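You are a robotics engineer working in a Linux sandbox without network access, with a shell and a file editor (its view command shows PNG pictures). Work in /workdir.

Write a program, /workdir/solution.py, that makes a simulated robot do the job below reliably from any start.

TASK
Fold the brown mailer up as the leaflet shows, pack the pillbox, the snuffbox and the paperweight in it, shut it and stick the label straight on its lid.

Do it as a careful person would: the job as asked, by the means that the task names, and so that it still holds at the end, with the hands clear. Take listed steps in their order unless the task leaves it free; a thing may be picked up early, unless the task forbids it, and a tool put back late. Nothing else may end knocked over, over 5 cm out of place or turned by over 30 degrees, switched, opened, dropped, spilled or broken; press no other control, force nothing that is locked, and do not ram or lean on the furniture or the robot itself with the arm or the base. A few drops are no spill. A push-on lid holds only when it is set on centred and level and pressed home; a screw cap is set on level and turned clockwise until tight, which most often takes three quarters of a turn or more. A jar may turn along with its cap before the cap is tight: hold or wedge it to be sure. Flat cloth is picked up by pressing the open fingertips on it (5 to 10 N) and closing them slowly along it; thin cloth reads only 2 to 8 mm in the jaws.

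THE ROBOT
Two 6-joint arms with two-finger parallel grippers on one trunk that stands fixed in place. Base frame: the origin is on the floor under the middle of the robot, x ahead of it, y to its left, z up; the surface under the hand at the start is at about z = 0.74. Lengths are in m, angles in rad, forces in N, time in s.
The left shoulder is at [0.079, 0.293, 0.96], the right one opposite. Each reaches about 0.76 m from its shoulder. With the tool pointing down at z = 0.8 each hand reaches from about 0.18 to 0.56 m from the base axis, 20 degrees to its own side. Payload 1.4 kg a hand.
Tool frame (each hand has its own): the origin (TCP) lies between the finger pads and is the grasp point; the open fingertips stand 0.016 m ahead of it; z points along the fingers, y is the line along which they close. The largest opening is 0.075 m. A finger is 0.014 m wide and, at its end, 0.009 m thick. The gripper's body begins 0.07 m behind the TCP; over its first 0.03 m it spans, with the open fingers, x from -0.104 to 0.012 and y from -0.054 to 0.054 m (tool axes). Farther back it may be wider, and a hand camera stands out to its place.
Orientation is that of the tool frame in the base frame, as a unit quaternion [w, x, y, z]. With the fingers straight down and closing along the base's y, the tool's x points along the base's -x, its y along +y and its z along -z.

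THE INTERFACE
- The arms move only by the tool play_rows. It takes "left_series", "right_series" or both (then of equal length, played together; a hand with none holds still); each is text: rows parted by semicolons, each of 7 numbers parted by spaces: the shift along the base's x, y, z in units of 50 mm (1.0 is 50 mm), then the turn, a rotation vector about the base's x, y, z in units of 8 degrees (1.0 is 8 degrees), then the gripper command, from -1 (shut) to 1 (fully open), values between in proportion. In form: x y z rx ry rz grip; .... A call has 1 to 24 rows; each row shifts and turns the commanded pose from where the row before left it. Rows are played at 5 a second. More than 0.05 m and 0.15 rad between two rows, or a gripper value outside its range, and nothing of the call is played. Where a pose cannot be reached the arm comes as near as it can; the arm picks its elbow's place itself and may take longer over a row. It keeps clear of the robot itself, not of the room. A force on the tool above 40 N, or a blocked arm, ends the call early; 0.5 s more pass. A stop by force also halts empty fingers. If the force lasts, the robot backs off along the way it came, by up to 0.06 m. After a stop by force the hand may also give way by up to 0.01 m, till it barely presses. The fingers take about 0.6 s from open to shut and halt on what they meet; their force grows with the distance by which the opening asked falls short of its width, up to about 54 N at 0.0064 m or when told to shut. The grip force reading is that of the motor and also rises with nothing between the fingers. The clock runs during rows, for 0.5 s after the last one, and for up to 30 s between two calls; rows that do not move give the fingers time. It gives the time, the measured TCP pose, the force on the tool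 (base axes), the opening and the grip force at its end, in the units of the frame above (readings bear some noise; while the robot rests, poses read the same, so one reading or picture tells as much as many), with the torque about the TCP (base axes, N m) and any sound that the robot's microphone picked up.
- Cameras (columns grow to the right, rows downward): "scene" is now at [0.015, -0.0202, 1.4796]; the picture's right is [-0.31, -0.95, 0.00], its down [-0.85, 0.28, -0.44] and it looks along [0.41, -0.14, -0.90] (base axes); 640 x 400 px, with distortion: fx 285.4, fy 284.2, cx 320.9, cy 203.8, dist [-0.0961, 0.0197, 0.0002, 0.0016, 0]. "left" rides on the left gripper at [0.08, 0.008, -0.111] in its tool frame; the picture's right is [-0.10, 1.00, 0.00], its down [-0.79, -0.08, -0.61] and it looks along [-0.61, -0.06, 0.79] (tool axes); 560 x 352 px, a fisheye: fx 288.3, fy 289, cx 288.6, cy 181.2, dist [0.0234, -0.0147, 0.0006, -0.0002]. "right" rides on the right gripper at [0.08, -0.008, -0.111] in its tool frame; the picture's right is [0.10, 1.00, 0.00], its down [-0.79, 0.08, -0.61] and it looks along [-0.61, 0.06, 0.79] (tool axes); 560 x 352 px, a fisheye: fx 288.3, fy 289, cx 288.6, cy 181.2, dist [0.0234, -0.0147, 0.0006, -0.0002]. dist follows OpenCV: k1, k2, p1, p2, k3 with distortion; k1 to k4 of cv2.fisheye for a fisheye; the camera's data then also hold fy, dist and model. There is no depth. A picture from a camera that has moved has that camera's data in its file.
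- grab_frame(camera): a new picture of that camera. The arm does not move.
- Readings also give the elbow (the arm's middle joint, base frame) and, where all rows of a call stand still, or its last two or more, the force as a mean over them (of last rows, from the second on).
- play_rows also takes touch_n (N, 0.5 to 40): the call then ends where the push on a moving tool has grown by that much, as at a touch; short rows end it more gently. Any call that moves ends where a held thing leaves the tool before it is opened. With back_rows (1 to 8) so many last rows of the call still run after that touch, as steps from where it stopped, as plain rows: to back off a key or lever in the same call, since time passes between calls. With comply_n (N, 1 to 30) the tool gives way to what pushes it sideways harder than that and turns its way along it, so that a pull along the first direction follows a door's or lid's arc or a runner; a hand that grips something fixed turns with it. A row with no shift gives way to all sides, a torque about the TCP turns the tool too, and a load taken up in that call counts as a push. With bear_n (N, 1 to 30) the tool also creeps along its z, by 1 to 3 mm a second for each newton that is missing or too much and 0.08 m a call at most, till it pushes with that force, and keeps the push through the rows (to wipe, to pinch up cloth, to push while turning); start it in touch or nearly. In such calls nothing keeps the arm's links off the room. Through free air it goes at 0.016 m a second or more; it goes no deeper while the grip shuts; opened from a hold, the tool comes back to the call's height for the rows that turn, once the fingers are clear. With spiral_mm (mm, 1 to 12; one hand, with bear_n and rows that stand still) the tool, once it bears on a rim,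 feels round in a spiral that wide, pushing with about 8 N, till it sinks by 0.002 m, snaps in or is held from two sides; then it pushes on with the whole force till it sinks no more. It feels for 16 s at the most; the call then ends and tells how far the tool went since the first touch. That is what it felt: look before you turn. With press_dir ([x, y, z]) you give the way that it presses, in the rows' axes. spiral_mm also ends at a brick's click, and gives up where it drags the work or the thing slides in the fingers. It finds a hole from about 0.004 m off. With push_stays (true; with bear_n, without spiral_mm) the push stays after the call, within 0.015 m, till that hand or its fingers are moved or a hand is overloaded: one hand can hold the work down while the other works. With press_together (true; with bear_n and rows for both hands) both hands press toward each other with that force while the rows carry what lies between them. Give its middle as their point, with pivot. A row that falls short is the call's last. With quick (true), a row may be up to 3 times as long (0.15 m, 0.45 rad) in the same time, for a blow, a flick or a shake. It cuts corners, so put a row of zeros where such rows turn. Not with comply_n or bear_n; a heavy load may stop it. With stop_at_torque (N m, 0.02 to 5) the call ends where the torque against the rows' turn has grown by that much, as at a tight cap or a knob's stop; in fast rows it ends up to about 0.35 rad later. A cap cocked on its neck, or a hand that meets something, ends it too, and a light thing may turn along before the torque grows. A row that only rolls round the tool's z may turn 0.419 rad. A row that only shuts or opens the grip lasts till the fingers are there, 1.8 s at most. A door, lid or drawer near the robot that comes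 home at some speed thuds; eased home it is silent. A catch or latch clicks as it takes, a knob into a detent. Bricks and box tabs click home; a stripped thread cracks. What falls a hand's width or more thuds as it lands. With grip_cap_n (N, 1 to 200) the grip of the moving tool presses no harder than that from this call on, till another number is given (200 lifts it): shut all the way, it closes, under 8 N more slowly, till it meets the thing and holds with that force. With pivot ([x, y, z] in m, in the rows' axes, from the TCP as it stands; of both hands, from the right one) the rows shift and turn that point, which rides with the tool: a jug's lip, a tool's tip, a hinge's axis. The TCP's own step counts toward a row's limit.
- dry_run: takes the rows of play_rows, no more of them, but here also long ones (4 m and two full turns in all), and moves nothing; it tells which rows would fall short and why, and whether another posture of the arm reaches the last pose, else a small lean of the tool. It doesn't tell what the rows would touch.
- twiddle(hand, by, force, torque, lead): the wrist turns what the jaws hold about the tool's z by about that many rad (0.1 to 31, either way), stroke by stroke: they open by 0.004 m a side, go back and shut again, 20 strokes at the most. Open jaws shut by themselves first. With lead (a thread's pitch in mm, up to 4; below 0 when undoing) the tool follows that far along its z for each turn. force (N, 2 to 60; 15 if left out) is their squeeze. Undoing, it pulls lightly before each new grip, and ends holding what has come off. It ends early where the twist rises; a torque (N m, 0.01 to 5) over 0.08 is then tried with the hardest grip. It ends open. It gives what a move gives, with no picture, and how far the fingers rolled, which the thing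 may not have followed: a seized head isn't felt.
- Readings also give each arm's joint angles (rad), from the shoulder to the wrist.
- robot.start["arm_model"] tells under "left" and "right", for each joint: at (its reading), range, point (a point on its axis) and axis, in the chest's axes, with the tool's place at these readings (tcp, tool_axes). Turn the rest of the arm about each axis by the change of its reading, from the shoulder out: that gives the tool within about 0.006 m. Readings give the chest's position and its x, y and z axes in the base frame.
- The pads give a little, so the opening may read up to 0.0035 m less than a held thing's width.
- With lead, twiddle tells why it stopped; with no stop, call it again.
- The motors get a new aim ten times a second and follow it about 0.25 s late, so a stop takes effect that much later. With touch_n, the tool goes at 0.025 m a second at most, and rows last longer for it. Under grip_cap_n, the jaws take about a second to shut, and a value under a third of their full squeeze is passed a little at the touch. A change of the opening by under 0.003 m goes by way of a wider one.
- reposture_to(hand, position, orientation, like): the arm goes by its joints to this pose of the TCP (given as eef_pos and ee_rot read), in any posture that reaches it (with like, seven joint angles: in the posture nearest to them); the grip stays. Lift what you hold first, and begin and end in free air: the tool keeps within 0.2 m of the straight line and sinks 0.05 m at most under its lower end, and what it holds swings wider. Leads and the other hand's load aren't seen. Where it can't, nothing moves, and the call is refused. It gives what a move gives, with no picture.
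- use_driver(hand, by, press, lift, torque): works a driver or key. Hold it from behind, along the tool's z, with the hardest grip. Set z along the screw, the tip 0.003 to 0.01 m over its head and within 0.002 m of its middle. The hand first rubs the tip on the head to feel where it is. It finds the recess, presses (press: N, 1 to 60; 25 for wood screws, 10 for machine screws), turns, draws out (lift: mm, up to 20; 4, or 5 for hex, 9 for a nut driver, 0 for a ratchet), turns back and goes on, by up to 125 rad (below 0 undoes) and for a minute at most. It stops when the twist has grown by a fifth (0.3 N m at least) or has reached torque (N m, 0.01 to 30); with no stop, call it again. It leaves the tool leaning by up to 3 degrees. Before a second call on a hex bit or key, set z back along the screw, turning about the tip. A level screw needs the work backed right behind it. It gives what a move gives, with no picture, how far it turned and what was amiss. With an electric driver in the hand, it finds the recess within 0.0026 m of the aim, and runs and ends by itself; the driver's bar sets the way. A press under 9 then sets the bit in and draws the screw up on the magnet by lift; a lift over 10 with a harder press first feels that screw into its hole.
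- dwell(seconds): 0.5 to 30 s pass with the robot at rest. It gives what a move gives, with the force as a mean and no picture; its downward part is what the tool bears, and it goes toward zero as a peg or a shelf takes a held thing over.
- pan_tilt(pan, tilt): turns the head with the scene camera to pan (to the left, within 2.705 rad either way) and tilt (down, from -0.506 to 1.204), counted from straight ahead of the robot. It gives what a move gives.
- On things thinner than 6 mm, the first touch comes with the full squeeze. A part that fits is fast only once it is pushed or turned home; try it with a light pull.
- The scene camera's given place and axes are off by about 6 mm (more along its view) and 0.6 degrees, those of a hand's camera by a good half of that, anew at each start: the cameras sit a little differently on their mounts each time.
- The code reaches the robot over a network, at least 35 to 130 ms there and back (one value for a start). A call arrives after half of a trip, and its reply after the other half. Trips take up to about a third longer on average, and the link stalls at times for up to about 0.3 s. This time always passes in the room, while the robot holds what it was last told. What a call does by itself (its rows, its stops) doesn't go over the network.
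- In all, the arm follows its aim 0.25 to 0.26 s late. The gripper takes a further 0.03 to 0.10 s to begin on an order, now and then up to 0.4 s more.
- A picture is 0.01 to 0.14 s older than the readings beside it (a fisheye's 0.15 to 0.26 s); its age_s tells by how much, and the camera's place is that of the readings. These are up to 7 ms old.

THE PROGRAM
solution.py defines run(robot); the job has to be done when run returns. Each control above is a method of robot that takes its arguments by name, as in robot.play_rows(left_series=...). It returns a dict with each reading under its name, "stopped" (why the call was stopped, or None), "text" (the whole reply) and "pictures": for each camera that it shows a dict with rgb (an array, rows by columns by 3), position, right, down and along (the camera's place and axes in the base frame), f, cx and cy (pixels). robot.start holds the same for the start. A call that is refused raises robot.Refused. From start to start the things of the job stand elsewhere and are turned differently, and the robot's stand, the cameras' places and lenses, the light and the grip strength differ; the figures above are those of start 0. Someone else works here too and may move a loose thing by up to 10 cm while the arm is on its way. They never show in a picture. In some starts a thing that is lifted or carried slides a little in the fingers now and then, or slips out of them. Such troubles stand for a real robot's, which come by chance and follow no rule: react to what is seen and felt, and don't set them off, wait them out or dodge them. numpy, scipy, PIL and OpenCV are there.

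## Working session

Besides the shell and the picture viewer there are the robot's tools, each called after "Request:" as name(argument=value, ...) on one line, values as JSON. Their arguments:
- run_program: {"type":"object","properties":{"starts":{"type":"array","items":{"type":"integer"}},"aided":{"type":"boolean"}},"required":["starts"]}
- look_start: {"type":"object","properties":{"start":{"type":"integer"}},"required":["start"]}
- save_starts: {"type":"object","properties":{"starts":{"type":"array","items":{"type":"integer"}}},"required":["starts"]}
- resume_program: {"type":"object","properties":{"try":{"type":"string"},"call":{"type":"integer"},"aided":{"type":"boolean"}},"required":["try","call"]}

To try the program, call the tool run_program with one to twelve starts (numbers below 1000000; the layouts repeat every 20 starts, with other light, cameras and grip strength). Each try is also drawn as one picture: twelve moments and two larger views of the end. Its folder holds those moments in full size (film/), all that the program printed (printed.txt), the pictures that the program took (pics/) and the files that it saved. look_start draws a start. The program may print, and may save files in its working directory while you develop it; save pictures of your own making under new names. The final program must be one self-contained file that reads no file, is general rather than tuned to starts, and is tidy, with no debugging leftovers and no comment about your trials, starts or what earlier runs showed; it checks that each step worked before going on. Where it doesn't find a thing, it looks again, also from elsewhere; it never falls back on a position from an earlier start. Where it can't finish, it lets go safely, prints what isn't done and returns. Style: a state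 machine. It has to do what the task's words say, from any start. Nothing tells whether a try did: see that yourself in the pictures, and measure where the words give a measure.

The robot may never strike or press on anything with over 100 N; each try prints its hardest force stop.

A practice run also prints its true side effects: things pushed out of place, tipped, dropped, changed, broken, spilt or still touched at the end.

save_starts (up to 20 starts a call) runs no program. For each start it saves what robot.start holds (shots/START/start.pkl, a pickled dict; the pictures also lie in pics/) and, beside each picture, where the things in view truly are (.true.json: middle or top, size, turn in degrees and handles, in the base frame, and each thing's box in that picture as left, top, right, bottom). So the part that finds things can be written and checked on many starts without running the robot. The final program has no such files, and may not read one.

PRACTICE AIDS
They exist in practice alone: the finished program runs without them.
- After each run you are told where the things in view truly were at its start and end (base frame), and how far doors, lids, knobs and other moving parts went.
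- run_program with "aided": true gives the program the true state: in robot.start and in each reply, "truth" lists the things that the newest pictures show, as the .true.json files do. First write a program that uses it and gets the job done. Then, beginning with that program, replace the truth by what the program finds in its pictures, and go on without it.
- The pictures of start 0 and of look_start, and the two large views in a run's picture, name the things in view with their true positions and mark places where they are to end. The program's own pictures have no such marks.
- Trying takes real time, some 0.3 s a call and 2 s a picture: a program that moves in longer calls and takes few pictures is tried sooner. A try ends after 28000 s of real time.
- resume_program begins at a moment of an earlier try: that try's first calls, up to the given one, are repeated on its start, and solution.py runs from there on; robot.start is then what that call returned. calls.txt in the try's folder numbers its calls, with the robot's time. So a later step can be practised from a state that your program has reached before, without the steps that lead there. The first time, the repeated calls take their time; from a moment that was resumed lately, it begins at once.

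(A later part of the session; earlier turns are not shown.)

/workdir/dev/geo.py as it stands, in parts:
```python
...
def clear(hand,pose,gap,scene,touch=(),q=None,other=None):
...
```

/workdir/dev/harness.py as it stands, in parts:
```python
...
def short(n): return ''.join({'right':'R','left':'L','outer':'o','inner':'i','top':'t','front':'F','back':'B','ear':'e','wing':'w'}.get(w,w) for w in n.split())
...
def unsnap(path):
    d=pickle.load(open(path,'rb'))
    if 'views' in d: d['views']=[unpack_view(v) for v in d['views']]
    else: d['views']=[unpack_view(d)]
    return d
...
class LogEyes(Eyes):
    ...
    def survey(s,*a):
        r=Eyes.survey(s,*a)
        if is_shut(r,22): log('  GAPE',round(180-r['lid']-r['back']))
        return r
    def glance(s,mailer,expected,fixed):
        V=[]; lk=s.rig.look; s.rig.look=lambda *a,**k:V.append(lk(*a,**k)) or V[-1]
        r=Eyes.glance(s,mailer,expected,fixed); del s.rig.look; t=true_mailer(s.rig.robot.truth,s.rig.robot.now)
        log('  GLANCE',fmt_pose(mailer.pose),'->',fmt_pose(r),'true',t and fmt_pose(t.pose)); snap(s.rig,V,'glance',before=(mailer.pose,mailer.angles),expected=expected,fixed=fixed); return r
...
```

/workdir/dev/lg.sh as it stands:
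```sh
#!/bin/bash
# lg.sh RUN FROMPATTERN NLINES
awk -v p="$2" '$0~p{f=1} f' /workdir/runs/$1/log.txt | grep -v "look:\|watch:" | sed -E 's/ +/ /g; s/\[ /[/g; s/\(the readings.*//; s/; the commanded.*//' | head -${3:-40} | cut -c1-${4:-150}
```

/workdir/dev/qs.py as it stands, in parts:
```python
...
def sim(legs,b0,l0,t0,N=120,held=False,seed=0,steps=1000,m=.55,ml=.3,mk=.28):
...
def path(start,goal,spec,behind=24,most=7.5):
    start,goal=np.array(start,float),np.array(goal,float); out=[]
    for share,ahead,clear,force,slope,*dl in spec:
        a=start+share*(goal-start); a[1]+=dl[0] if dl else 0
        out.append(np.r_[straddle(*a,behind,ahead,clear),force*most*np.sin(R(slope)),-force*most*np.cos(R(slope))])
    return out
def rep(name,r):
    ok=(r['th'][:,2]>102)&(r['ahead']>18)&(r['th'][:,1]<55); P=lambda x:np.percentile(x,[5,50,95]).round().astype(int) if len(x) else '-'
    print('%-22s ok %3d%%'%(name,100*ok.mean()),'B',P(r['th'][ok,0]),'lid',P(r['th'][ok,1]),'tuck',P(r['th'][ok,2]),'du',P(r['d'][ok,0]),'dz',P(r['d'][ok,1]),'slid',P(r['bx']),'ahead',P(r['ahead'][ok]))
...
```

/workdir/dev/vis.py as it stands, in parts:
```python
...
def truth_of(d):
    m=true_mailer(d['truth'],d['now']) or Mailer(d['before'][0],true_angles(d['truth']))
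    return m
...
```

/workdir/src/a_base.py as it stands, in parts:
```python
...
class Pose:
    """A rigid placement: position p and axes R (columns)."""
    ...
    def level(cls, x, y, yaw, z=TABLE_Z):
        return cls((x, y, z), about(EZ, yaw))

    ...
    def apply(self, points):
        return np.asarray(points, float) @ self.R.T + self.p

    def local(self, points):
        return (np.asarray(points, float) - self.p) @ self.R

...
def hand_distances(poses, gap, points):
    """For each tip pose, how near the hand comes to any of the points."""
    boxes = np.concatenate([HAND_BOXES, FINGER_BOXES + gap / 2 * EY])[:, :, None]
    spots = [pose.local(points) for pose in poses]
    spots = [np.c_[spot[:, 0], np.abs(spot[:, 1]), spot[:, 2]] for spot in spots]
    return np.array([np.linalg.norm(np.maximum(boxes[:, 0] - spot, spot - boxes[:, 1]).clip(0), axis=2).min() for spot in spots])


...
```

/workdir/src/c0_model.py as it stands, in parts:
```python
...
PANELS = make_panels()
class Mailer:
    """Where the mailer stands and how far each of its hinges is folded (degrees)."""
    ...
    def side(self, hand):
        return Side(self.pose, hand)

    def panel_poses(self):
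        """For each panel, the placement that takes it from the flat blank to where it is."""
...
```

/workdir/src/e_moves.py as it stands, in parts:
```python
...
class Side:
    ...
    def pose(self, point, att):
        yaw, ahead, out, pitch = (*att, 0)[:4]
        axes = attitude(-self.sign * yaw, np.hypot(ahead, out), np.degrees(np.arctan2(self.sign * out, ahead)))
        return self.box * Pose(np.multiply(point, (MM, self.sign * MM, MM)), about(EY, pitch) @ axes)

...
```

```bash
cd /workdir && sed -n '/^def attitude/,/^def /p' src/a_base.py | head -20; cat dev/w2.py; cat dev/geo.py | head -50; cat > /tmp/g2.py <<'E'
exec(open('/workdir/dev/vis.py').read())
import glob
for t in sorted(glob.glob('/workdir/runs/092_start9[4578]/snap_*glance.pkl')):
    d=unsnap(t); m=truth_of(d); b=Mailer(*d['before'])
    # frame offset from previous survey
    s=sorted(p for p in glob.glob(os.path.dirname(t)+'/snap_*survey.pkl') if p<t)[-1]; m0=truth_of(unsnap(s))
    m=Mailer(Pose.level(*(m.pose.p+b.pose.p-m0.pose.p)[:2],m.pose.yaw),m.angles)
    p,R,gap,q=d['hands']['right']; tip=Pose(p,R); P=m.panel_poses(); out=[]
    for n in ('front','right outer','right top','lid','tuck','right wing'):
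        o=PANELS[n].outline; o=np.vstack([a+(c-a)*k for a,c in zip(o,np.roll(o,-1,0)) for k in np.arange(0,1,.03)])
        out.append('%s %.0f'%(short(n),1000*hand_distances([tip],gap,P[n].apply(o))[0]))
    print(t[-32:-11],'lid %d tuck %d'%(m['lid'],m['tuck']),m.side('right').local(p).round(),'x',(m.pose.R.T@R[:,0]).round(2),*out)
E
python3 /tmp/g2.py
```

```text
def attitude(yaw=0.0, lean=0.0, towards=0.0):
    """Tool axes: fingers down, turned by yaw, then the hand leaned over towards a bearing."""
    return about((-sind(towards), cosd(towards), 0), lean) @ about(EZ, yaw) @ DOWN


# -------------------------------------------------------------------- arms

JOINTS = [0, 1, 3, 4, 5, 6]
TIP = Pose((0, 0, 0.016))
OPENING = 0.075
LEAST_ELBOW = 0.38
LINK_MASS = np.array([1.3, 1.0, 0.5, 0.4, 0.7])
JOINT_FLEX = np.array([0, 0.0005, 0, 0.009, 0.004, 0])
JOINT_PLAY = np.array([0, 0, 0, 0.0011, 0.002, 0.0008])
ERROR_SPREAD = np.r_[[0.015] * 3, [0.015] * 3, 0.02, 0.015, 0.015, 0.07, 0.035, 0.035, [0.001] * 3, [0.005] * 3]


def lattice(xs, ys, zs):
exec(open('/workdir/dev/fake.py').read())
L={f'{h} {n}':a for h in HANDS for n,a in LOCKED_SIDE.items()}|{'front':89,'left wing':86,'right wing':86}
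def test(box,att,w,angles,push=(-2,0,-14)):
    box=Pose.level(*box); side=Side(box,'left'); sc=Scene(box,dict.fromkeys(PANELS,0.)|L|angles)
    stop=np.array([WALL_U+CARD/2+side.reach(att,-EX)+1,w,side.reach(att,-EZ)]); out=[]
    for dz in (0,70):
        leg=side.leg(stop+dz*EZ,att,push if not dz else (0,0,0)); c,q=clear('left',leg.pose,0,sc,('back','floor'))[:2]
        tip,P,A=ARMS['left'].chain(q); cmd=q+np.c_[np.cross(A,tip.p-P),A]@leg.push/JOINT_STIFFNESS; lim=ARMS['left'].limits
        out+=[min(c['reach'][0],np.degrees(np.minimum(cmd-lim[:,0],lim[:,1]-cmd).min())),c['card'][0],c['table'][0]]
    return np.array(out).round().astype(int)
if __name__=='__main__':
    for att,w in (((62,21,42),10),((62,28,36),10),((45,25,35),10),((30,25,30),10),((0,25,25),10),((20,20,35),20),((40,15,40),30),((0,15,30),10)):
        print(att,w)
        for box in ((0.37,0,0),(0.40,0,0),(0.40,0.05,3),(0.425,0,8)):
            print('   ',box,test(box,att,w,{'back':83,'lid':12,'tuck':40}),test(box,att,w,{'back':91,'lid':35,'tuck':85}))
# offline geometry: hands, arms, box, clearances, drawing
exec(open('/workdir/dev/off.py').read())
from scipy.spatial import ConvexHull
S0=start(16); ARMS={h:Arm(h,S0) for h in HANDS}
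def boxpts(x,y,z): return np.array([(a,b,c) for a in x for b in y for c in z],float)
def cyl(cx,r,z0,z1): return np.array([(cx+r*np.cos(a),r*np.sin(a),z) for a in np.arange(8)*np.pi/4 for z in (z0,z1)])
class Piece:
    def __init__(s,pts,step=9):
        s.v=np.array(pts)*MM; h=ConvexHull(s.v); s.eq=np.unique(h.equations.round(6),axis=0); s.tri=h.simplices; s.n=h.equations[:,:3]
        P=[]
        for t in s.tri:
            for a,b in ((0,1),(1,2),(2,0)):
                A,B=s.v[t[a]],s.v[t[b]]; k=int(np.linalg.norm(B-A)/(step*MM))+1
                P+=list(A+(B-A)*np.linspace(0,1,k+1)[:,None])
        P=np.array(P); _,i=np.unique((P/(step*MM*0.8)).round(),axis=0,return_index=True); s.pts=np.vstack([P[i],s.v])
    def sdf(s,P): return (P@s.eq[:,:3].T+s.eq[:,3]).max(axis=1)
_f1=np.vstack([boxpts((-6,6),(0,7),(0,)),boxpts((-22,7),(0,8),(-21,))]); _f2=np.vstack([boxpts((-22,7),(0,8),(-21,)),boxpts((-72,11),(0,28),(-80,-86))])
FING={s:[Piece(f*(1,s,1),6 if f is _f1 else 9) for f in (_f1,_f2)] for s in (1,-1)}
BODY={'body':Piece(boxpts((-104,12),(-54,54),(-86,-116)),12),'motor':Piece(cyl(-44,33,-116,-170),14),'cam':Piece(boxpts((62,98),(-22,22),(-108,-146)),12),'stalk':Piece(boxpts((-15,65),(-8,8),(-130,-146)),14)}
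def hand_pieces(pose,gap):
    out=[(n,pose,p) for n,p in BODY.items()]
    for s in (1,-1):
        for k,p in enumerate(FING[s]): out.append((('tip','finger')[k],pose*Pose((0,s*gap/2,0)),p))
    return out
def links(hand,q):
    _,P,A=ARMS[hand].chain(q); out=[]
    for a,b,r in ((1,2,.042),(2,3,.038),(3,4,.038),(4,5,.035)):
        for t in np.linspace(0,1,7 if a<3 else 3): out.append(np.r_[P[a]+(P[b]-P[a])*t,r])
    d=A[4]*np.sign(A[4]@(P[4]-P[5]))
    out+=[np.r_[P[4]+d*t,0.036] for t in (0.025,0.05)]
    return np.array(out)
def _grid(o):
    c=(o[:,:2]*1000).astype(np.float32); lo,hi=c.min(0),c.max(0)
    G=[(u,v) for u in np.arange(lo[0]+3,hi[0],7) for v in np.arange(lo[1]+3,hi[1],7) if cv2.pointPolygonTest(c,(float(u),float(v)),False)>0]
    for a,b in zip(c,np.roll(c,1,0)): G+=list(a+(b-a)*np.linspace(0,1,int(np.linalg.norm(b-a)/4)+1,endpoint=False)[:,None])
    return np.c_[G,[1.4]*len(G)]*MM
GRID={n:_grid(p.outline) for n,p in PANELS.items()}
class Scene:
    def __init__(s,box,angles):
        s.box,s.angles=box,angles; s.poses=panel_poses(box,angles)
        s.pts=np.vstack([s.poses[n].apply(g) for n,g in GRID.items()]); s.own=np.concatenate([[n]*len(g) for n,g in GRID.items()])
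        s.up=s.pts[:,2]>TABLE_Z+0.004
def block_d(P): return np.maximum(P[:,0]-0.15,P[:,2]-0.84)
def clear(hand,pose,gap,scene,touch=(),q=None,other=None):
    "dict of clearances in mm; touch = panels the tips may touch"
    out={}
    q,miss=ARMS[hand].solve(pose,ARMS[hand].home if q is None else q,true=False)
    lim=ARMS[hand].limits; out['reach']=(-miss*1000-5 if miss>1e-3 else np.degrees(np.minimum(q-lim[:,0],lim[:,1]-q).min()),'j%d'%(np.minimum(q-lim[:,0],lim[:,1]-q).argmin()+1))
    pcs=hand_pieces(pose,gap); L=links(hand,q)
    P,own=scene.pts[scene.up],scene.own[scene.up]; free=~np.isin(own,list(touch)); best=(99,'')
092_start94/snap_0451 lid 56 tuck 134 [-16.   7.  79.] x [ 0.4 -0.8 -0.5] F 15 Ro 51 Rt 51 lid 12 tuck 5 Rw 32
092_start94/snap_0457 lid 69 tuck 128 [-26.   7.  66.] x [ 0.5 -0.7 -0.4] F 0 Ro 36 Rt 38 lid 10 tuck 9 Rw 33
092_start95/snap_0453 lid 55 tuck 136 [-16.   7.  81.] x [ 0.4 -0.8 -0.5] F 16 Ro 51 Rt 50 lid 11 tuck 6 Rw 33
092_start95/snap_0459 lid 69 tuck 130 [-26.   7.  67.] x [ 0.5 -0.7 -0.4] F 0 Ro 37 Rt 39 lid 12 tuck 12 Rw 35
092_start97/snap_0450 lid 38 tuck 143 [-0.  6. 87.] x [ 0.5 -0.7 -0.5] F 27 Ro 51 Rt 47 lid 0 tuck 0 Rw 23
092_start97/snap_0453 lid 50 tuck 141 [-6.  6. 75.] x [ 0.5 -0.7 -0.4] F 8 Ro 34 Rt 35 lid 0 tuck 0 Rw 21
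092_start97/snap_0456 lid 53 tuck 135 [-6.  6. 69.] x [ 0.5 -0.8 -0.4] F 1 Ro 31 Rt 32 lid 0 tuck 0 Rw 22
092_start97/snap_0476 lid 60 tuck 130 [-22.  11.  80.] x [ 0.3 -0.8 -0.5] F 14 Ro 59 Rt 55 lid 14 tuck 14 Rw 36
092_start97/snap_0479 lid 72 tuck 131 [-26.  10.  64.] x [ 0.5 -0.8 -0.4] F 0 Ro 41 Rt 43 lid 15 tuck 13 Rw 36
092_start98/snap_0434 lid 57 tuck 127 [-24.   7.  81.] x [ 0.4 -0.8 -0.5] F 12 Ro 54 Rt 55 lid 10 tuck 10 Rw 36
092_start98/snap_0440 lid 67 tuck 121 [-32.   7.  69.] x [ 0.5 -0.7 -0.4] F 0 Ro 41 Rt 43 lid 6 tuck 6 Rw 37
```

```bash
cd /workdir && dev/lg.sh 092_start97 "== turn_box" 60 200 | grep -v "fly:\|^ *$\|FELT\|\[call\|MOVED\|SEEN\|slide_box" | uniq | sed -E 's/L[FB]e=[0-9]+ //g; s/R[FB]e=[0-9]+ //g; s/[LR][oti]=[0-9]+ //g'; cat src/j_label.py
```

```text
== turn_box from call 495 t=1006 real=1707: F=89 B=91 lid=85 tuck=94 Lw=89 Rw=89 | (416.5 -0.9 29.2)
 504 take_label:3 l[-9 175 219] d[1 -1 1] g75 | F=89 B=91 lid=85 tuck=94 Lw=89 Rw=89 | (416.5 -0.9 29.2)
 505 look_at_label:3 r[-133 334 124] d[-2 -1 -4] g75 | F=89 B=91 lid=85 tuck=94 Lw=89 Rw=89 | (416.5 -0.9 29.2)
 LABEL label (465.0 -362.3 18.2) err [2. -4.] 0
 510 take_label:3 r[-157 331 81] d[-2 -1 -3] g25 | F=89 B=91 lid=85 tuck=94 Lw=89 Rw=89 | (416.4 -0.9 29.2)
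 511 take_label:4 r[-161 330 86] d[-3 -2 -6] g0 | F=89 B=91 lid=85 tuck=94 Lw=89 Rw=89 | (416.4 -0.9 29.2)
 512 take_label:5 r[-162 328 84] d[-2 0 -4] g0 | F=89 B=91 lid=85 tuck=94 Lw=89 Rw=89 | (416.4 -0.9 29.2)
 513 take_label:6 r[-146 333 168] d[-2 -1 -3] g0 | F=89 B=91 lid=85 tuck=94 Lw=89 Rw=89 | (416.4 -0.9 29.2)
 514 take_label:11 r[-29 28 130] d[1 -2 -2] g0 | F=89 B=91 lid=85 tuck=94 Lw=89 Rw=89 | (416.4 -0.9 29.2)
== take_label from call 503 t=1030 real=1739: F=89 B=91 lid=85 tuck=94 Lw=89 Rw=89 | (416.4 -0.9 29.2)
 SLIP (-2.0 0.8 1.2) Hold(roll=-90, slant=0, pitch=55)
 517 lay_label:7 r[-21 28 70] d[-2 -1 -4] g0 | F=89 B=91 lid=85 tuck=94 Lw=89 Rw=89 | (416.4 -0.9 29.3)
 518 hold_down:6 l[31 -26 62] d[0 0 -4] g0 | F=89 B=91 lid=85 tuck=94 Lw=89 Rw=89 | (416.1 -1.6 29.7)
 519 lay_label:9 l[18 -26 60] d[-6 0 -1] g0 | F=89 B=91 lid=91 tuck=88 Lw=89 Rw=89 | (416.1 -1.6 29.7)
 520 lay_label:10 r[-21 28 71] d[-1 -2 -2] g7 | F=89 B=91 lid=91 tuck=88 Lw=89 Rw=89 | (414.9 -2.2 29.3)
 521 lay_label:11 r[-20 29 71] d[-1 -2 -2] g7 | F=89 B=91 lid=91 tuck=88 Lw=89 Rw=89 | (414.8 -2.2 29.3)
 522 lay_label:12 r[-45 27 73] d[-1 -1 -4] g7 | F=89 B=91 lid=91 tuck=88 Lw=89 Rw=89 | (414.8 -2.2 29.3)
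 523 lay_label:13 r[-57 27 111] d[-2 -1 -4] g7 | F=89 B=91 lid=91 tuck=88 Lw=89 Rw=89 | (414.8 -2.2 29.3)
 524 lay_label:14 l[14 -24 96] d[-3 -2 3] g0 | F=89 B=91 lid=80 tuck=98 Lw=89 Rw=89 | (414.8 -2.2 29.3)
 525 stick_label:6 r[-350 257 234] d[0 0 -4] g7 | F=89 B=91 lid=80 tuck=98 Lw=89 Rw=89 | (414.8 -2.2 29.3)
 530 press_label:8 l[-29 -25 125] d[-1 -1 2] g28 | F=89 B=91 lid=81 tuck=97 Lw=89 Rw=89 | (413.8 -2.3 28.8)
 GAPE 7
== stick_label from call 514 t=1078 real=1825: F=89 B=91 lid=81 tuck=97 Lw=89 Rw=89 | (413.8 -2.3 28.8)
 536 press_lid:6 r[-30 7 55] d[2 -2 4] g0 | F=89 B=91 lid=91 tuck=89 Lw=89 Rw=89 | (413.8 -2.3 28.8)
 538 press_lid:8 r[-28 6 121] d[0 -1 -2] g0 | F=89 B=91 lid=80 tuck=98 Lw=89 Rw=89 | (413.8 -2.4 28.8)
 GAPE 8
== check_parcel from call 535 t=1108 real=1870: F=89 B=91 lid=80 tuck=98 Lw=89 Rw=89 | (413.8 -2.4 28.8)
 544 press_lid:6 r[-30 7 54] d[3 -2 5] g0 | F=89 B=91 lid=91 tuck=88 Lw=89 Rw=89 | (413.8 -2.4 28.8)
 546 press_lid:8 r[-27 6 120] d[-1 -1 -1] g0 | F=89 B=91 lid=80 tuck=98 Lw=89 Rw=89 | (413.8 -2.4 28.8)
 GAPE 8
== check_parcel from call 543 t=1141 real=1915: F=89 B=91 lid=80 tuck=98 Lw=89 Rw=89 | (413.8 -2.4 28.8)
 552 press_lid:6 r[-30 7 54] d[2 -2 4] g0 | F=89 B=91 lid=91 tuck=88 Lw=89 Rw=89 | (413.8 -2.4 28.8)
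 554 press_lid:8 r[-25 6 121] d[-2 -1 -2] g0 | F=89 B=91 lid=80 tuck=98 Lw=89 Rw=89 | (413.8 -2.4 28.8)
 GAPE 8
== check_parcel from call 551 t=1171 real=1954: F=89 B=91 lid=80 tuck=98 Lw=89 Rw=89 | (413.8 -2.4 28.8)
FAILURE could not keep the lid shut
spent {'play_rows': (383, 1212), 'pan_tilt': (3, 4), 'grab_frame': (146, 291), 'dwell': (22, 269), 'reposture_to': (4, 8), 'dry_run': (1, 3)}
repeats {'clear the table': 3, 'slide the mailer into place': 2, 'roll in the right wall': 4, 'rolls': 2, 'roll in the left wall': 3, 'pack the paperweight': 2, 'shut the lid': 3, 'keep the lid shut':


# ---------------------------------------------------------------- the label

LABEL_DEPTH, OVERHANG = 8, 24
LABEL_PLACE = np.array([2, -26, LID_HEIGHT + CARD / 2])
LAY_PITCH, OVER_LID = 55, (8, 70)
LAY = [(24.5, 50), (24.5, 41), (18, 30), (14, 20), (12.3, 13), (11.5, 8.5)]

Hold = namedtuple('Hold', 'roll slant pitch')


def label_pose(place, hold, along, up):
    """The tip pose for the right hand with the near end of a label between its jaws; `along` counts from that end."""
    axes = about(EY, -hold.pitch) @ attitude(hold.roll, hold.slant, 90)
    return place * Pose(np.array([along - LABEL_LENGTH / 2, 0, up]) * MM, axes)


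def label_place(box):
    return box * Pose(LABEL_PLACE * MM)


def scoop(label, hold):
    """Legs that bring the lower finger under the label's free end, and lift that end while the jaws shut."""
    finger, jaws = np.array([sind(hold.pitch), -cosd(hold.pitch)]), np.array([cosd(hold.pitch), sind(hold.pitch)])
    wide, bend = max(20, (7 - LABEL_DEPTH * finger[1]) / jaws[1]), 0.66 * (90 - hold.pitch)
    touch = LABEL_DEPTH * finger
    tips = [((-5, 30), wide + 6), ((-5, touch[1] - 4), wide + 6), (touch - (0, 4), wide + 6)]
    tips += [(touch + OVERHANG * np.array([1 - cosd(bend * share), sind(bend * share)]), wide * (1 - share)) for share in (0, 0.5, 1)]
    return [Leg(label_pose(label, hold, *(tip + gap / 2 * jaws)), gap * MM) for tip, gap in tips]


def label_in_hand(tip, hold):
    """Where a label that is held so should be; it droops a little."""
    end = tip * label_pose(Pose(), hold, LABEL_LENGTH / 2, 0).inverse() * Pose(R=about(EY, 93 - hold.pitch))
    return end * Pose((LABEL_LENGTH / 2 - LABEL_DEPTH) * MM * EX)


def approach_label(rig, legs):
    rows = rig.swing('right', legs[0].pose.shifted(0.03 * EZ), legs[0].gap)
    return rows + rig.line('right', legs[:3], 0.04, after=rows[-1])


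def choose_hold(rig, label, box):
    """The flattest way to hold the label that leaves room, both on the feeder and over the lid."""
    arm, holds = rig.arms['right'], []
    for roll in (-90, 90):
        for slant in range(-30, 31, 15):
            laying = Hold(roll, slant, LAY_PITCH)
            laid = min(arm.room(label_pose(label_place(box), laying, *key)) for key in (LAY[-1], (-25, 14), OVER_LID))
            for pitch in (55, 45, 35, 25, 15):
                hold = laying._replace(pitch=pitch)
                poses = [leg.pose for leg in scoop(label, hold)[1:3]] + [label_pose(label, hold, 25, 90)]
                room = min(laid, 0.016, *map(arm.room, poses))
                if room > -0.002:
                    holds.append((room - 0.00008 * abs(slant) - 0.0005 * (LAY_PITCH - pitch) - 0.002 * (roll > 0), hold))
    for _, hold in sorted(holds, reverse=True):
        if rig.in_reach('right', approach_label(rig, scoop(label, hold))):
            return hold
    raise Failure('could not reach the label')


def take_label(rig, label, hold):
    """Pinch the label's free end and peel it off the feeder."""
    legs = scoop(label, hold)
    rig.play({'right': approach_label(rig, legs)})
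    rig.move('right', legs[3:], 0.008)
    rig.grip('right', 0)
    rig.move('right', [label_pose(label, hold, *key) for key in ((17, 27), (25, 55), (25, 90))], 0.04)


def label_spot(along, aside=0):
    """A point over the label's place, in the left side's terms."""
    return LABEL_PLACE + (along - LABEL_LENGTH / 2, aside, 1)


def lay_label(rig, box, hold, slip):
    """Set the label's far end on the lid, lay the rest down, pin it with the other hand and draw the jaws off it."""
    place, left, att = label_place(box) * slip.inverse(), Side(box, 'left'), (75, 20, 36)

    def leg(along, up, gap=0):
        return Leg(label_pose(place, hold, along, up), gap * MM)

    rig.move('right', [leg(*key) for key in LAY], 0.03)
    hold_down(rig, left, label_spot(66), att, 8, 0, 50)
    rig.move('left', [left.leg(label_spot(64) + 9 * EZ, att), left.leg(label_spot(47) + 10 * EZ, att), left.leg(label_spot(47), att, -10 * EZ)], 0.05)
    rig.move('right', [leg(12.5, 11.5, 8)], 0.01)
    rig.grip('right', 0.008)
    rig.move('right', [leg(-12, 11.5, 8)], 0.02)
    rig.move('right', [leg(-25, 14, 8), leg(-25, 50, 8)], 0.04)
    rig.play({'left': let_up(rig, 'left', 0.04 * EZ)})


def press_label(rig, box):
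    """Dab the whole label down, from the part that sticks towards its ends."""
    left, att, legs = Side(box, 'left'), tilted(20, 12), []
    for gap, stops in ((3, (42, 30, 18, 6, 56, 69)), (29, (69, 56, 43, 30, 18, 6))):
        for along in stops:
            over = left.leg(label_spot(along) + 9 * EZ, att, gap=gap)
            legs += [over, left.leg(label_spot(along), att, -8 * EZ), over]
    rows = rig.swing('left', legs[0].pose.shifted(0.04 * EZ), legs[0].gap)
    rig.play({'left': rows + rig.line('left', legs + [legs[-1].pose.shifted(0.06 * EZ)], 0.04, after=rows[-1])})
```

```bash
cd /workdir && cat > /tmp/q3.py <<'E'
import sys; sys.path.insert(0,'/workdir/dev')
from qs import *
def plan(st,T,A=(38,41,41,31),clear=(8,8,6,2),dl=0):
    lid=np.interp(st[0]+st[1],(86,104,146),(6,20,50))+dl; sl=np.interp(lid,(6,20,50),(18,32,72))
    return path(st,(91,lid,T),[(-.15*(st[1]>25),A[0],clear[0],0,0),(.3,A[1],clear[1],3.4/7.5,sl-12),(.65,A[2],clear[2],5.6/7.5,sl),(1,A[3],clear[3],1,sl)])
for name,kw in (('118',dict(T=118)),('112',dict(T=112)),('112 a39',dict(T=112,A=(37,39,38,30))),('112 a39 c4',dict(T=112,A=(37,39,38,30),clear=(6,5,3,1))),('112 c4',dict(T=112,clear=(6,5,3,1)))):
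    for st in ((84,1,45),(83,8,44),(84,0,58)):
        p=plan(st,**kw); r=sim(p,*st,m=.55,ml=.28,mk=.155,N=150); r['th'][r['ahead']>49,2]=0
        rep('%s %s'%(name,st),r); print('      gap %.1f runoff %d%%'%(p[-1][2],100*(r['ahead']>49).mean()))
E
time python3 /tmp/q3.py
```

```text
118 (84, 1, 45)        ok 100% B [84 84 85] lid [5 6 8] tuck [119 124 129] du [-15 -12  -9] dz [ 1  5 10] slid [0 0 0] ahead [37 39 41]
      gap 33.2 runoff 0%
118 (83, 8, 44)        ok 100% B [83 83 84] lid [12 14 15] tuck [117 123 128] du [-14 -11  -7] dz [ 1  5 10] slid [0 0 0] ahead [35 37 39]
      gap 33.2 runoff 0%
118 (84, 0, 58)        ok 100% B [84 84 85] lid [3 5 7] tuck [119 125 130] du [-17 -14 -11] dz [ 1  6 10] slid [0 0 0] ahead [38 40 42]
      gap 33.2 runoff 0%
112 (84, 1, 45)        ok 100% B [84 84 85] lid [5 7 8] tuck [114 120 125] du [-15 -11  -8] dz [ 2  6 10] slid [0 0 0] ahead [37 39 41]
      gap 35.4 runoff 0%
112 (83, 8, 44)        ok 100% B [83 83 84] lid [12 14 16] tuck [112 118 123] du [-14 -10  -7] dz [ 1  6 10] slid [0 0 0] ahead [34 37 39]
      gap 35.4 runoff 0%
112 (84, 0, 58)        ok 100% B [84 84 85] lid [4 5 7] tuck [114 121 125] du [-16 -13 -10] dz [ 1  6 10] slid [0 0 0] ahead [39 40 42]
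      gap 35.4 runoff 0%
112 a39 (84, 1, 45)    ok 100% B [84 84 85] lid [5 7 9] tuck [113 119 125] du [-15 -11  -8] dz [ 1  5 10] slid [0 0 0] ahead [35 37 40]
      gap 34.7 runoff 0%
112 a39 (83, 8, 44)    ok 100% B [83 83 84] lid [12 14 16] tuck [111 117 122] du [-14 -10  -7] dz [1 5 9] slid [0 0 0] ahead [32 36 37]
      gap 34.7 runoff 0%
112 a39 (84, 0, 58)    ok 100% B [84 84 85] lid [4 5 7] tuck [114 120 125] du [-16 -13 -10] dz [ 1  6 10] slid [0 0 0] ahead [38 39 41]
      gap 34.7 runoff 0%
112 a39 c4 (84, 1, 45) ok 100% B [84 84 85] lid [5 7 9] tuck [113 119 125] du [-15 -12  -8] dz [ 1  5 10] slid [0 0 0] ahead [35 37 39]
      gap 33.8 runoff 0%
112 a39 c4 (83, 8, 44) ok 100% B [83 83 84] lid [12 14 16] tuck [110 117 122] du [-14 -11  -7] dz [0 5 9] slid [0 0 0] ahead [32 35 37]
      gap 33.8 runoff 0%
112 a39 c4 (84, 0, 58) ok 100% B [84 84 85] lid [3 5 7] tuck [113 120 125] du [-17 -14 -11] dz [ 1  6 10] slid [0 0 0] ahead [37 39 40]
      gap 33.8 runoff 0%
112 c4 (84, 1, 45)     ok 100% B [84 84 85] lid [5 7 8] tuck [114 120 125] du [-15 -12  -8] dz [ 1  6 10] slid [0 0 0] ahead [37 38 40]
      gap 34.5 runoff 0%
112 c4 (83, 8, 44)     ok 100% B [83 83 84] lid [12 14 16] tuck [111 118 123] du [-14 -11  -8] dz [1 5 9] slid [0 0 0] ahead [34 37 38]
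      gap 34.5 runoff 0%
112 c4 (84, 0, 58)     ok 100% B [84 84 85] lid [3 5 7] tuck [114 121 125] du [-17 -14 -11] dz [ 1  6 10] slid [0 0 0] ahead [38 40 41]
      gap 34.5 runoff 0%
real	0m47.890s
user	0m47.396s
sys	0m0.040s
```

```bash
cd /workdir && dev/lg.sh 092_start91 "BLANK" 40 200 | grep -v "calibrate_hand\|park" | tail -14; ls runs/092_start91/pics | tail -12; grep -E "THINGS|CLOSE|== |FAIL|LET" runs/092_start93/log.txt | sed -E 's/ +/ /g; s/: F=.*\|/ |/' | cut -c1-260 | awk '/clear_table/||/THINGS/||/CLOSE/||/pack_things/||/FAIL/' | head -40; cat src/i_things.py
```

```text
 BLANK (389.9 -89.6 -32.3) (382.9 -94.0 -32.2)
== find_blank from call 0 t=3 real=6: | (382.9 -94.0 -32.2)
 28 fly:3 l[-389 333 230] d[1 1 0] g75 r[38 343 229] d[0 -1 1] g75 | | (382.9 -94.0 -32.2)
 BLANK (389.8 -89.7 -32.2) (382.9 -94.0 -32.2)
== calibrate from call 3 t=46 real=89: | (382.9 -94.0 -32.2)
 55 fly:3 l[-390 333 230] d[1 1 0] g75 r[38 341 229] d[1 1 1] g75 | | (382.9 -94.0 -32.2)
 BLANK (389.8 -89.8 -32.2) (382.9 -94.0 -32.2)
== calibrate from call 30 t=83 real=158: | (382.9 -94.0 -32.2)
 58 fly:3 l[-390 333 230] d[1 1 0] g75 r[37 342 229] d[2 0 1] g75 | | (382.9 -94.0 -32.2)
FAILURE could not find the label
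spent {'play_rows': (36, 78), 'pan_tilt': (3, 4), 'grab_frame': (20, 48)}
repeats {}
054_right.json
054_right.png
057_right.json
057_right.png
061_right.json
061_right.png
065_right.json
065_right.png
069_scene.json
069_scene.png
071_scene.json
071_scene.png
 THINGS pillbox (234.1 339.6 61.7) err [ 4. 11.] -11 paperweight (483.1 271.3 121.0) err [ 3. 11.] -9 snuffbox (425.8 381.8 176.9) err [ 4. 11.] -21
 CLOSE snuffbox (425.0 383.7 20.0) err [ 3. 13.] 2 Grasp(yaw=-93.12490874773931, lean=15, width=0.034)
== clear_table from call 59 t=103 real=202: | (310.4 14.0 -15.7)
 THINGS pillbox (234.2 339.6 59.2) err [ 4. 11.] -13 paperweight (483.2 271.3 121.9) err [ 3. 11.] -9 snuffbox (471.7 430.4 75.3) err [ 5. 12.] 1
 CLOSE pillbox (232.7 340.3 60.3) err [ 3. 11.] -12 Grasp(yaw=-15, lean=-15, width=0.04)
== clear_table from call 72 t=122 real=231: | (310.4 14.0 -15.7)
 THINGS pillbox (396.9 429.1 48.4) err [ 4. 11.] -24 paperweight (482.9 271.2 120.6) err [ 3. 11.] -10 snuffbox (471.5 431.6 75.7) err [ 4. 13.] 0
 CLOSE paperweight (483.2 271.7 74.5) err [ 3. 12.] -56 Grasp(yaw=-15, lean=30, width=0.038)
== clear_table from call 85 t=141 real=255: | (310.4 14.0 -15.7)
 THINGS pillbox (396.8 429.1 50.4) err [ 4. 11.] -22 paperweight (709.9 555.7 171.7) err [170. 138.] 39 snuffbox (471.5 431.7 77.1) err [ 4. 13.] 2
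== clear_table from call 98 t=148 real=270: | (310.4 13.9 -15.7)
 THINGS pillbox (396.9 429.1 51.0) err [ 4. 11.] -22 paperweight (709.9 555.6 176.1) err [170. 138.] 44 snuffbox (471.7 431.6 79.5) err [ 5. 13.] 4
 CLOSE pillbox (395.2 430.7 160.5) err [ 2. 13.] 87 Grasp(yaw=-15, lean=35, width=0.04)
== pack_things from call 340 t=702 real=1182 | (428.4 88.6 2.7)
 THINGS pillbox (445.8 59.7 176.9) err [ 9. 12.] 85 paperweight (709.9 555.6 172.9) err [170. 138.] 40 snuffbox (471.4 431.8 79.4) err [ 4. 13.] 4
 CLOSE paperweight (722.0 563.4 102.2) err [182. 145.] -29 Grasp(yaw=15, lean=45, width=0.038)
== pack_things from call 358 t=729 real=1233 | (428.4 88.6 2.7)
 THINGS pillbox (445.8 59.5 174.0) err [ 9. 12.] 83 paperweight (709.9 555.4 177.3) err [170. 137.] 45 snuffbox (471.5 431.7 78.7) err [ 4. 13.] 3
 CLOSE paperweight (723.8 565.1 101.4) err [184. 147.] -30 Grasp(yaw=15, lean=45, width=0.038)
== pack_things from call 369 t=758 real=1286 | (428.4 88.6 2.7)
 THINGS pillbox (445.6 59.5 175.4) err [ 9. 12.] 84 paperweight (709.9 555.3 176.3) err [170. 137.] 44 snuffbox (471.4 431.5 78.1) err [ 4. 13.] 3
 CLOSE paperweight (724.9 564.8 100.1) err [185. 147.] -31 Grasp(yaw=15, lean=45, width=0.038)
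== pack_things from call 380 t=786 real=1350 | (428.4 88.6 2.7)
 THINGS pillbox (445.9 60.3 16.6) err [ 9. 12.] -74 paperweight (709.9 555.6 174.1) err [170. 138.] 42 snuffbox (471.5 431.7 78.9) err [ 5. 13.] 3
 CLOSE paperweight (723.6 565.4 102.8) err [184. 147.] -29 Grasp(yaw=15, lean=45, width=0.038)
== pack_things from call 391 t=814 real=1406 | (428.4 88.6 2.7)
 THINGS pillbox (445.8 60.0 1.9) err [ 9. 12.] -89 paperweight (709.9 555.6 176.7) err [170. 138.] 44 snuffbox (471.5 431.7 78.9) err [ 5. 13.] 3
 CLOSE paperweight (725.1 565.2 101.4) err [185. 147.] -30 Grasp(yaw=15, lean=45, width=0.038)
== pack_things from call 402 t=840 real=1461 | (428.4 88.6 2.7)
 THINGS pillbox (445.8 59.8 1.4) err [ 9. 12.] -89 paperweight (709.8 555.7 177.8) err [170. 138.] 45 snuffbox (471.4 431.6 78.1) err [ 4. 13.] 3
 CLOSE paperweight (723.6 564.0 102.6) err [184. 146.] -29 Grasp(yaw=15, lean=45, width=0.038)
== pack_things from call 413 t=870 real=1518 | (428.4 88.6 2.7)
 THINGS pillbox (445.8 60.0 178.9) err [ 9. 12.] 87 paperweight (710.0 555.6 174.2) err [170. 138.] 42 snuffbox (471.4 431.7 78.0) err [ 4. 13.] 2
FAILURE could not pack the paperweight


# ---------------------------------------------------------- things to pack

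Thing = namedtuple('Thing', 'width length u lean')
THINGS = {'pillbox': Thing(40, 40, 8, 35), 'paperweight': Thing(38, 38, 8, 35), 'snuffbox': Thing(34, 50, -12, 29)}
SLOTS, SLOT_ROOM = (-43, 43, 0), 47
GRASP_HEIGHT, SPARE_OPENING, GOOD_ROOM = 11 * MM, 26 * MM, 22 * MM
ASIDE_SPOTS = [(x, y) for y in (0.325, 0.395) for x in (0.47, 0.395, 0.545, 0.43, 0.51)] + [(0.32, 0.4), (0.28, 0.42), (0.42, 0.46), (0.34, 0.46)]

Grasp = namedtuple('Grasp', 'yaw lean width')


def inside(spot, box):
    u, v, _ = box.local(spot) / MM
    return abs(u) < 42 and abs(v) < 82


def in_the_way(spot, middle):
    """Whether a thing stands where the left hand works on a mailer that lies at this y."""
    return spot[1] - middle < (0.375 if spot[0] < 0.37 else 0.305)


def grasp_pose(spot, grasp):
    """The tip pose that has a thing standing on this spot between the left hand's pads."""
    return Pose(spot + GRASP_HEIGHT * EZ, attitude(grasp.yaw, grasp.lean, grasp.yaw + 180)) * Pose((0, 0, 6 * MM))


def clearance(pose, gap, spots):
    """How far the hand stays from things standing on these spots."""
    points = pose.apply(np.vstack([finger_hull(gap), HAND_HULL]))
    return min((np.maximum(np.linalg.norm((points - spot)[:, :2], axis=1) - 0.028, points[:, 2] - spot[2] - 0.026).min() for spot in spots), default=1.0)


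def grasp_room(rig, spot, grasp, others):
    pose = grasp_pose(spot, grasp)
    poses, gap = [pose, pose.shifted(0.036 * EZ)], grasp.width + SPARE_OPENING
    room = min(rig.room('left', poses), 1.5 * clearance(pose, gap, others), 4 * hand_distances(poses, gap, rig.card).min() - 0.016, GOOD_ROOM)
    return room - 0.00003 * abs(grasp.yaw + 15) - 0.00004 * abs(grasp.lean - 30)


def choose_grasp(rig, name, spot, others, packing):
    """The most roomy grasp of a thing, or None. For packing, it has to suit the thing's place in the box."""
    thing = THINGS[name]
    if thing.width == thing.length:
        ways = [(yaw, thing.width) for yaw in range(-105, 61, 15)]
    else:
        ways = [(wrap(spot.yaw + 90 * k), thing.width if k % 2 else thing.length) for k in range(4) if k % 2 or not packing]
    grasps = [Grasp(yaw, lean, width * MM) for yaw, width in ways for lean in ([thing.lean] if packing else [30, 15, 0, -15, 38, 45])]
    room, grasp = max((grasp_room(rig, spot.p, grasp, others) - 0.2 * (grasp.width - thing.width * MM), grasp) for grasp in grasps)
    return grasp if room > (0.008 if packing else -0.015) else None


def choose_aside(rig, name, grasp, middle, others):
    """Where to set a thing down so that it is out of the way and stands as packing needs it."""
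    thing, best = THINGS[name], (-np.inf, None)
    yaws = (-15, -50, -90, 20, 60) if thing.width == thing.length else (-15, -40, 10) if grasp.width < 0.04 else (-90, -70, 60)
    for rank, (x, y) in enumerate(ASIDE_SPOTS):
        spot = np.array([x, middle + y, TABLE_Z])
        if best[0] > GOOD_ROOM - 0.001 * rank:
            break
        for yaw in yaws if all(np.linalg.norm(spot - other) > 0.068 for other in others) else ():
            room = grasp_room(rig, spot, grasp._replace(yaw=yaw), others) - 0.001 * rank
            if room > best[0]:
                best = room, grasp_pose(spot, grasp._replace(yaw=yaw))
    return best[1]


def pick(rig, spot, grasp):
    """Grasp a thing from just above it and lift it a little. Tells whether it is in the hand."""
    pose = grasp_pose(spot, grasp)
    above = Leg(pose.shifted(0.035 * EZ), min(grasp.width + SPARE_OPENING, OPENING))
    if rig.move('left', [above, pose], 0.07):
        rig.grip('left', 0)
        if holds(rig, grasp) and rig.move('left', [pose.shifted(0.036 * EZ)], 0.06, carrying=True) and holds(rig, grasp):
            return True
    rig.grip('left', above.gap)
    rig.move('left', [above])
    return False


def holds(rig, grasp):
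    return abs(rig.opening('left') + 0.0015 - grasp.width) < 0.004


def carry(rig, grasp, way):
    """Carry the held thing along the way, let it go at the end and draw the hand up. Tells whether it got there."""
    if not (rig.move('left', way[:-1], 0.12, carrying=True) and holds(rig, grasp)):
        return False
    rig.move('left', way[-1:], 0.05, carrying=True)
    rig.grip('left', grasp.width + 0.006)
    rig.move('left', way[-2:-1])
    return True


def slot_room(v, taken):
    return min((abs(v - other) for other in taken), default=np.inf)


def way_into_box(box, u, v, grasp):
    """Poses beside the box, over a place on its floor and at that place."""
    grasp = grasp._replace(yaw=box.yaw)
    goal = grasp_pose(box.apply(np.array([u, v, CARD]) * MM), grasp)
    return [grasp_pose(box.apply((-0.02, 0.17, 0.072)), grasp), goal.shifted(box.R @ (-0.004, 0, 0.069)), goal]


def widen_slot(rig, box, slot, taken):
    """Put the shut fingertips between the things in the box and open them, to make room for one more."""
    grasp = Grasp(0, 35, 0)
    entry = max(range(-60, 61, 2), key=lambda v: min(slot_room(v, taken), 36) - 0.2 * abs(v - slot))
    way, (beside, above, goal) = (way_into_box(box, 4, v, grasp) for v in (entry, slot))
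    rows = rig.swing('left', beside.shifted(0.03 * EZ), 0)
    rig.play({'left': rows + rig.line('left', way[1:2], 0.12, after=rows[-1])})
    if rig.move('left', way[2:], 0.05):
        rig.play({'left': rig.line('left', [Leg(goal, (56 - abs(slot) / 4) * MM)], 0.03, least=8)})
    rig.move('left', [Leg(None, 0.02), above, beside.shifted(0.03 * EZ)], 0.12)


def pack(rig, name, grasp, box, slot):
    """Carry the held thing over the left wall to its place in the box."""
    way = way_into_box(box, THINGS[name].u, slot, grasp)
    carry(rig, grasp, way)
    rig.move('left', [way[0].shifted(0.03 * EZ)], 0.15)
```

```bash
cd /workdir && ls runs/092_start93/pics | sed -n '18,26p'; python3 - <<'E'
from PIL import Image
import glob
a=[Image.open(p) for p in (sorted(glob.glob('/workdir/runs/092_start93/pics/*_scene.png'))[-1], sorted(glob.glob('/workdir/runs/092_start93/pics/*_left.png'))[-2],'/workdir/runs/092_start91/pics/071_scene.png','/workdir/runs/092_start91/pics/065_right.png')]
im=Image.new('RGB',(1280,800))
for k,p in enumerate(a): im.paste(p,((k%2)*640,(k//2)*400))
im.save('/tmp/g.png')
E
```

```text
021_left.png
024_left.json
024_left.png
028_left.json
028_left.png
032_left.json
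032_left.png
036_scene.json
036_scene.png
```

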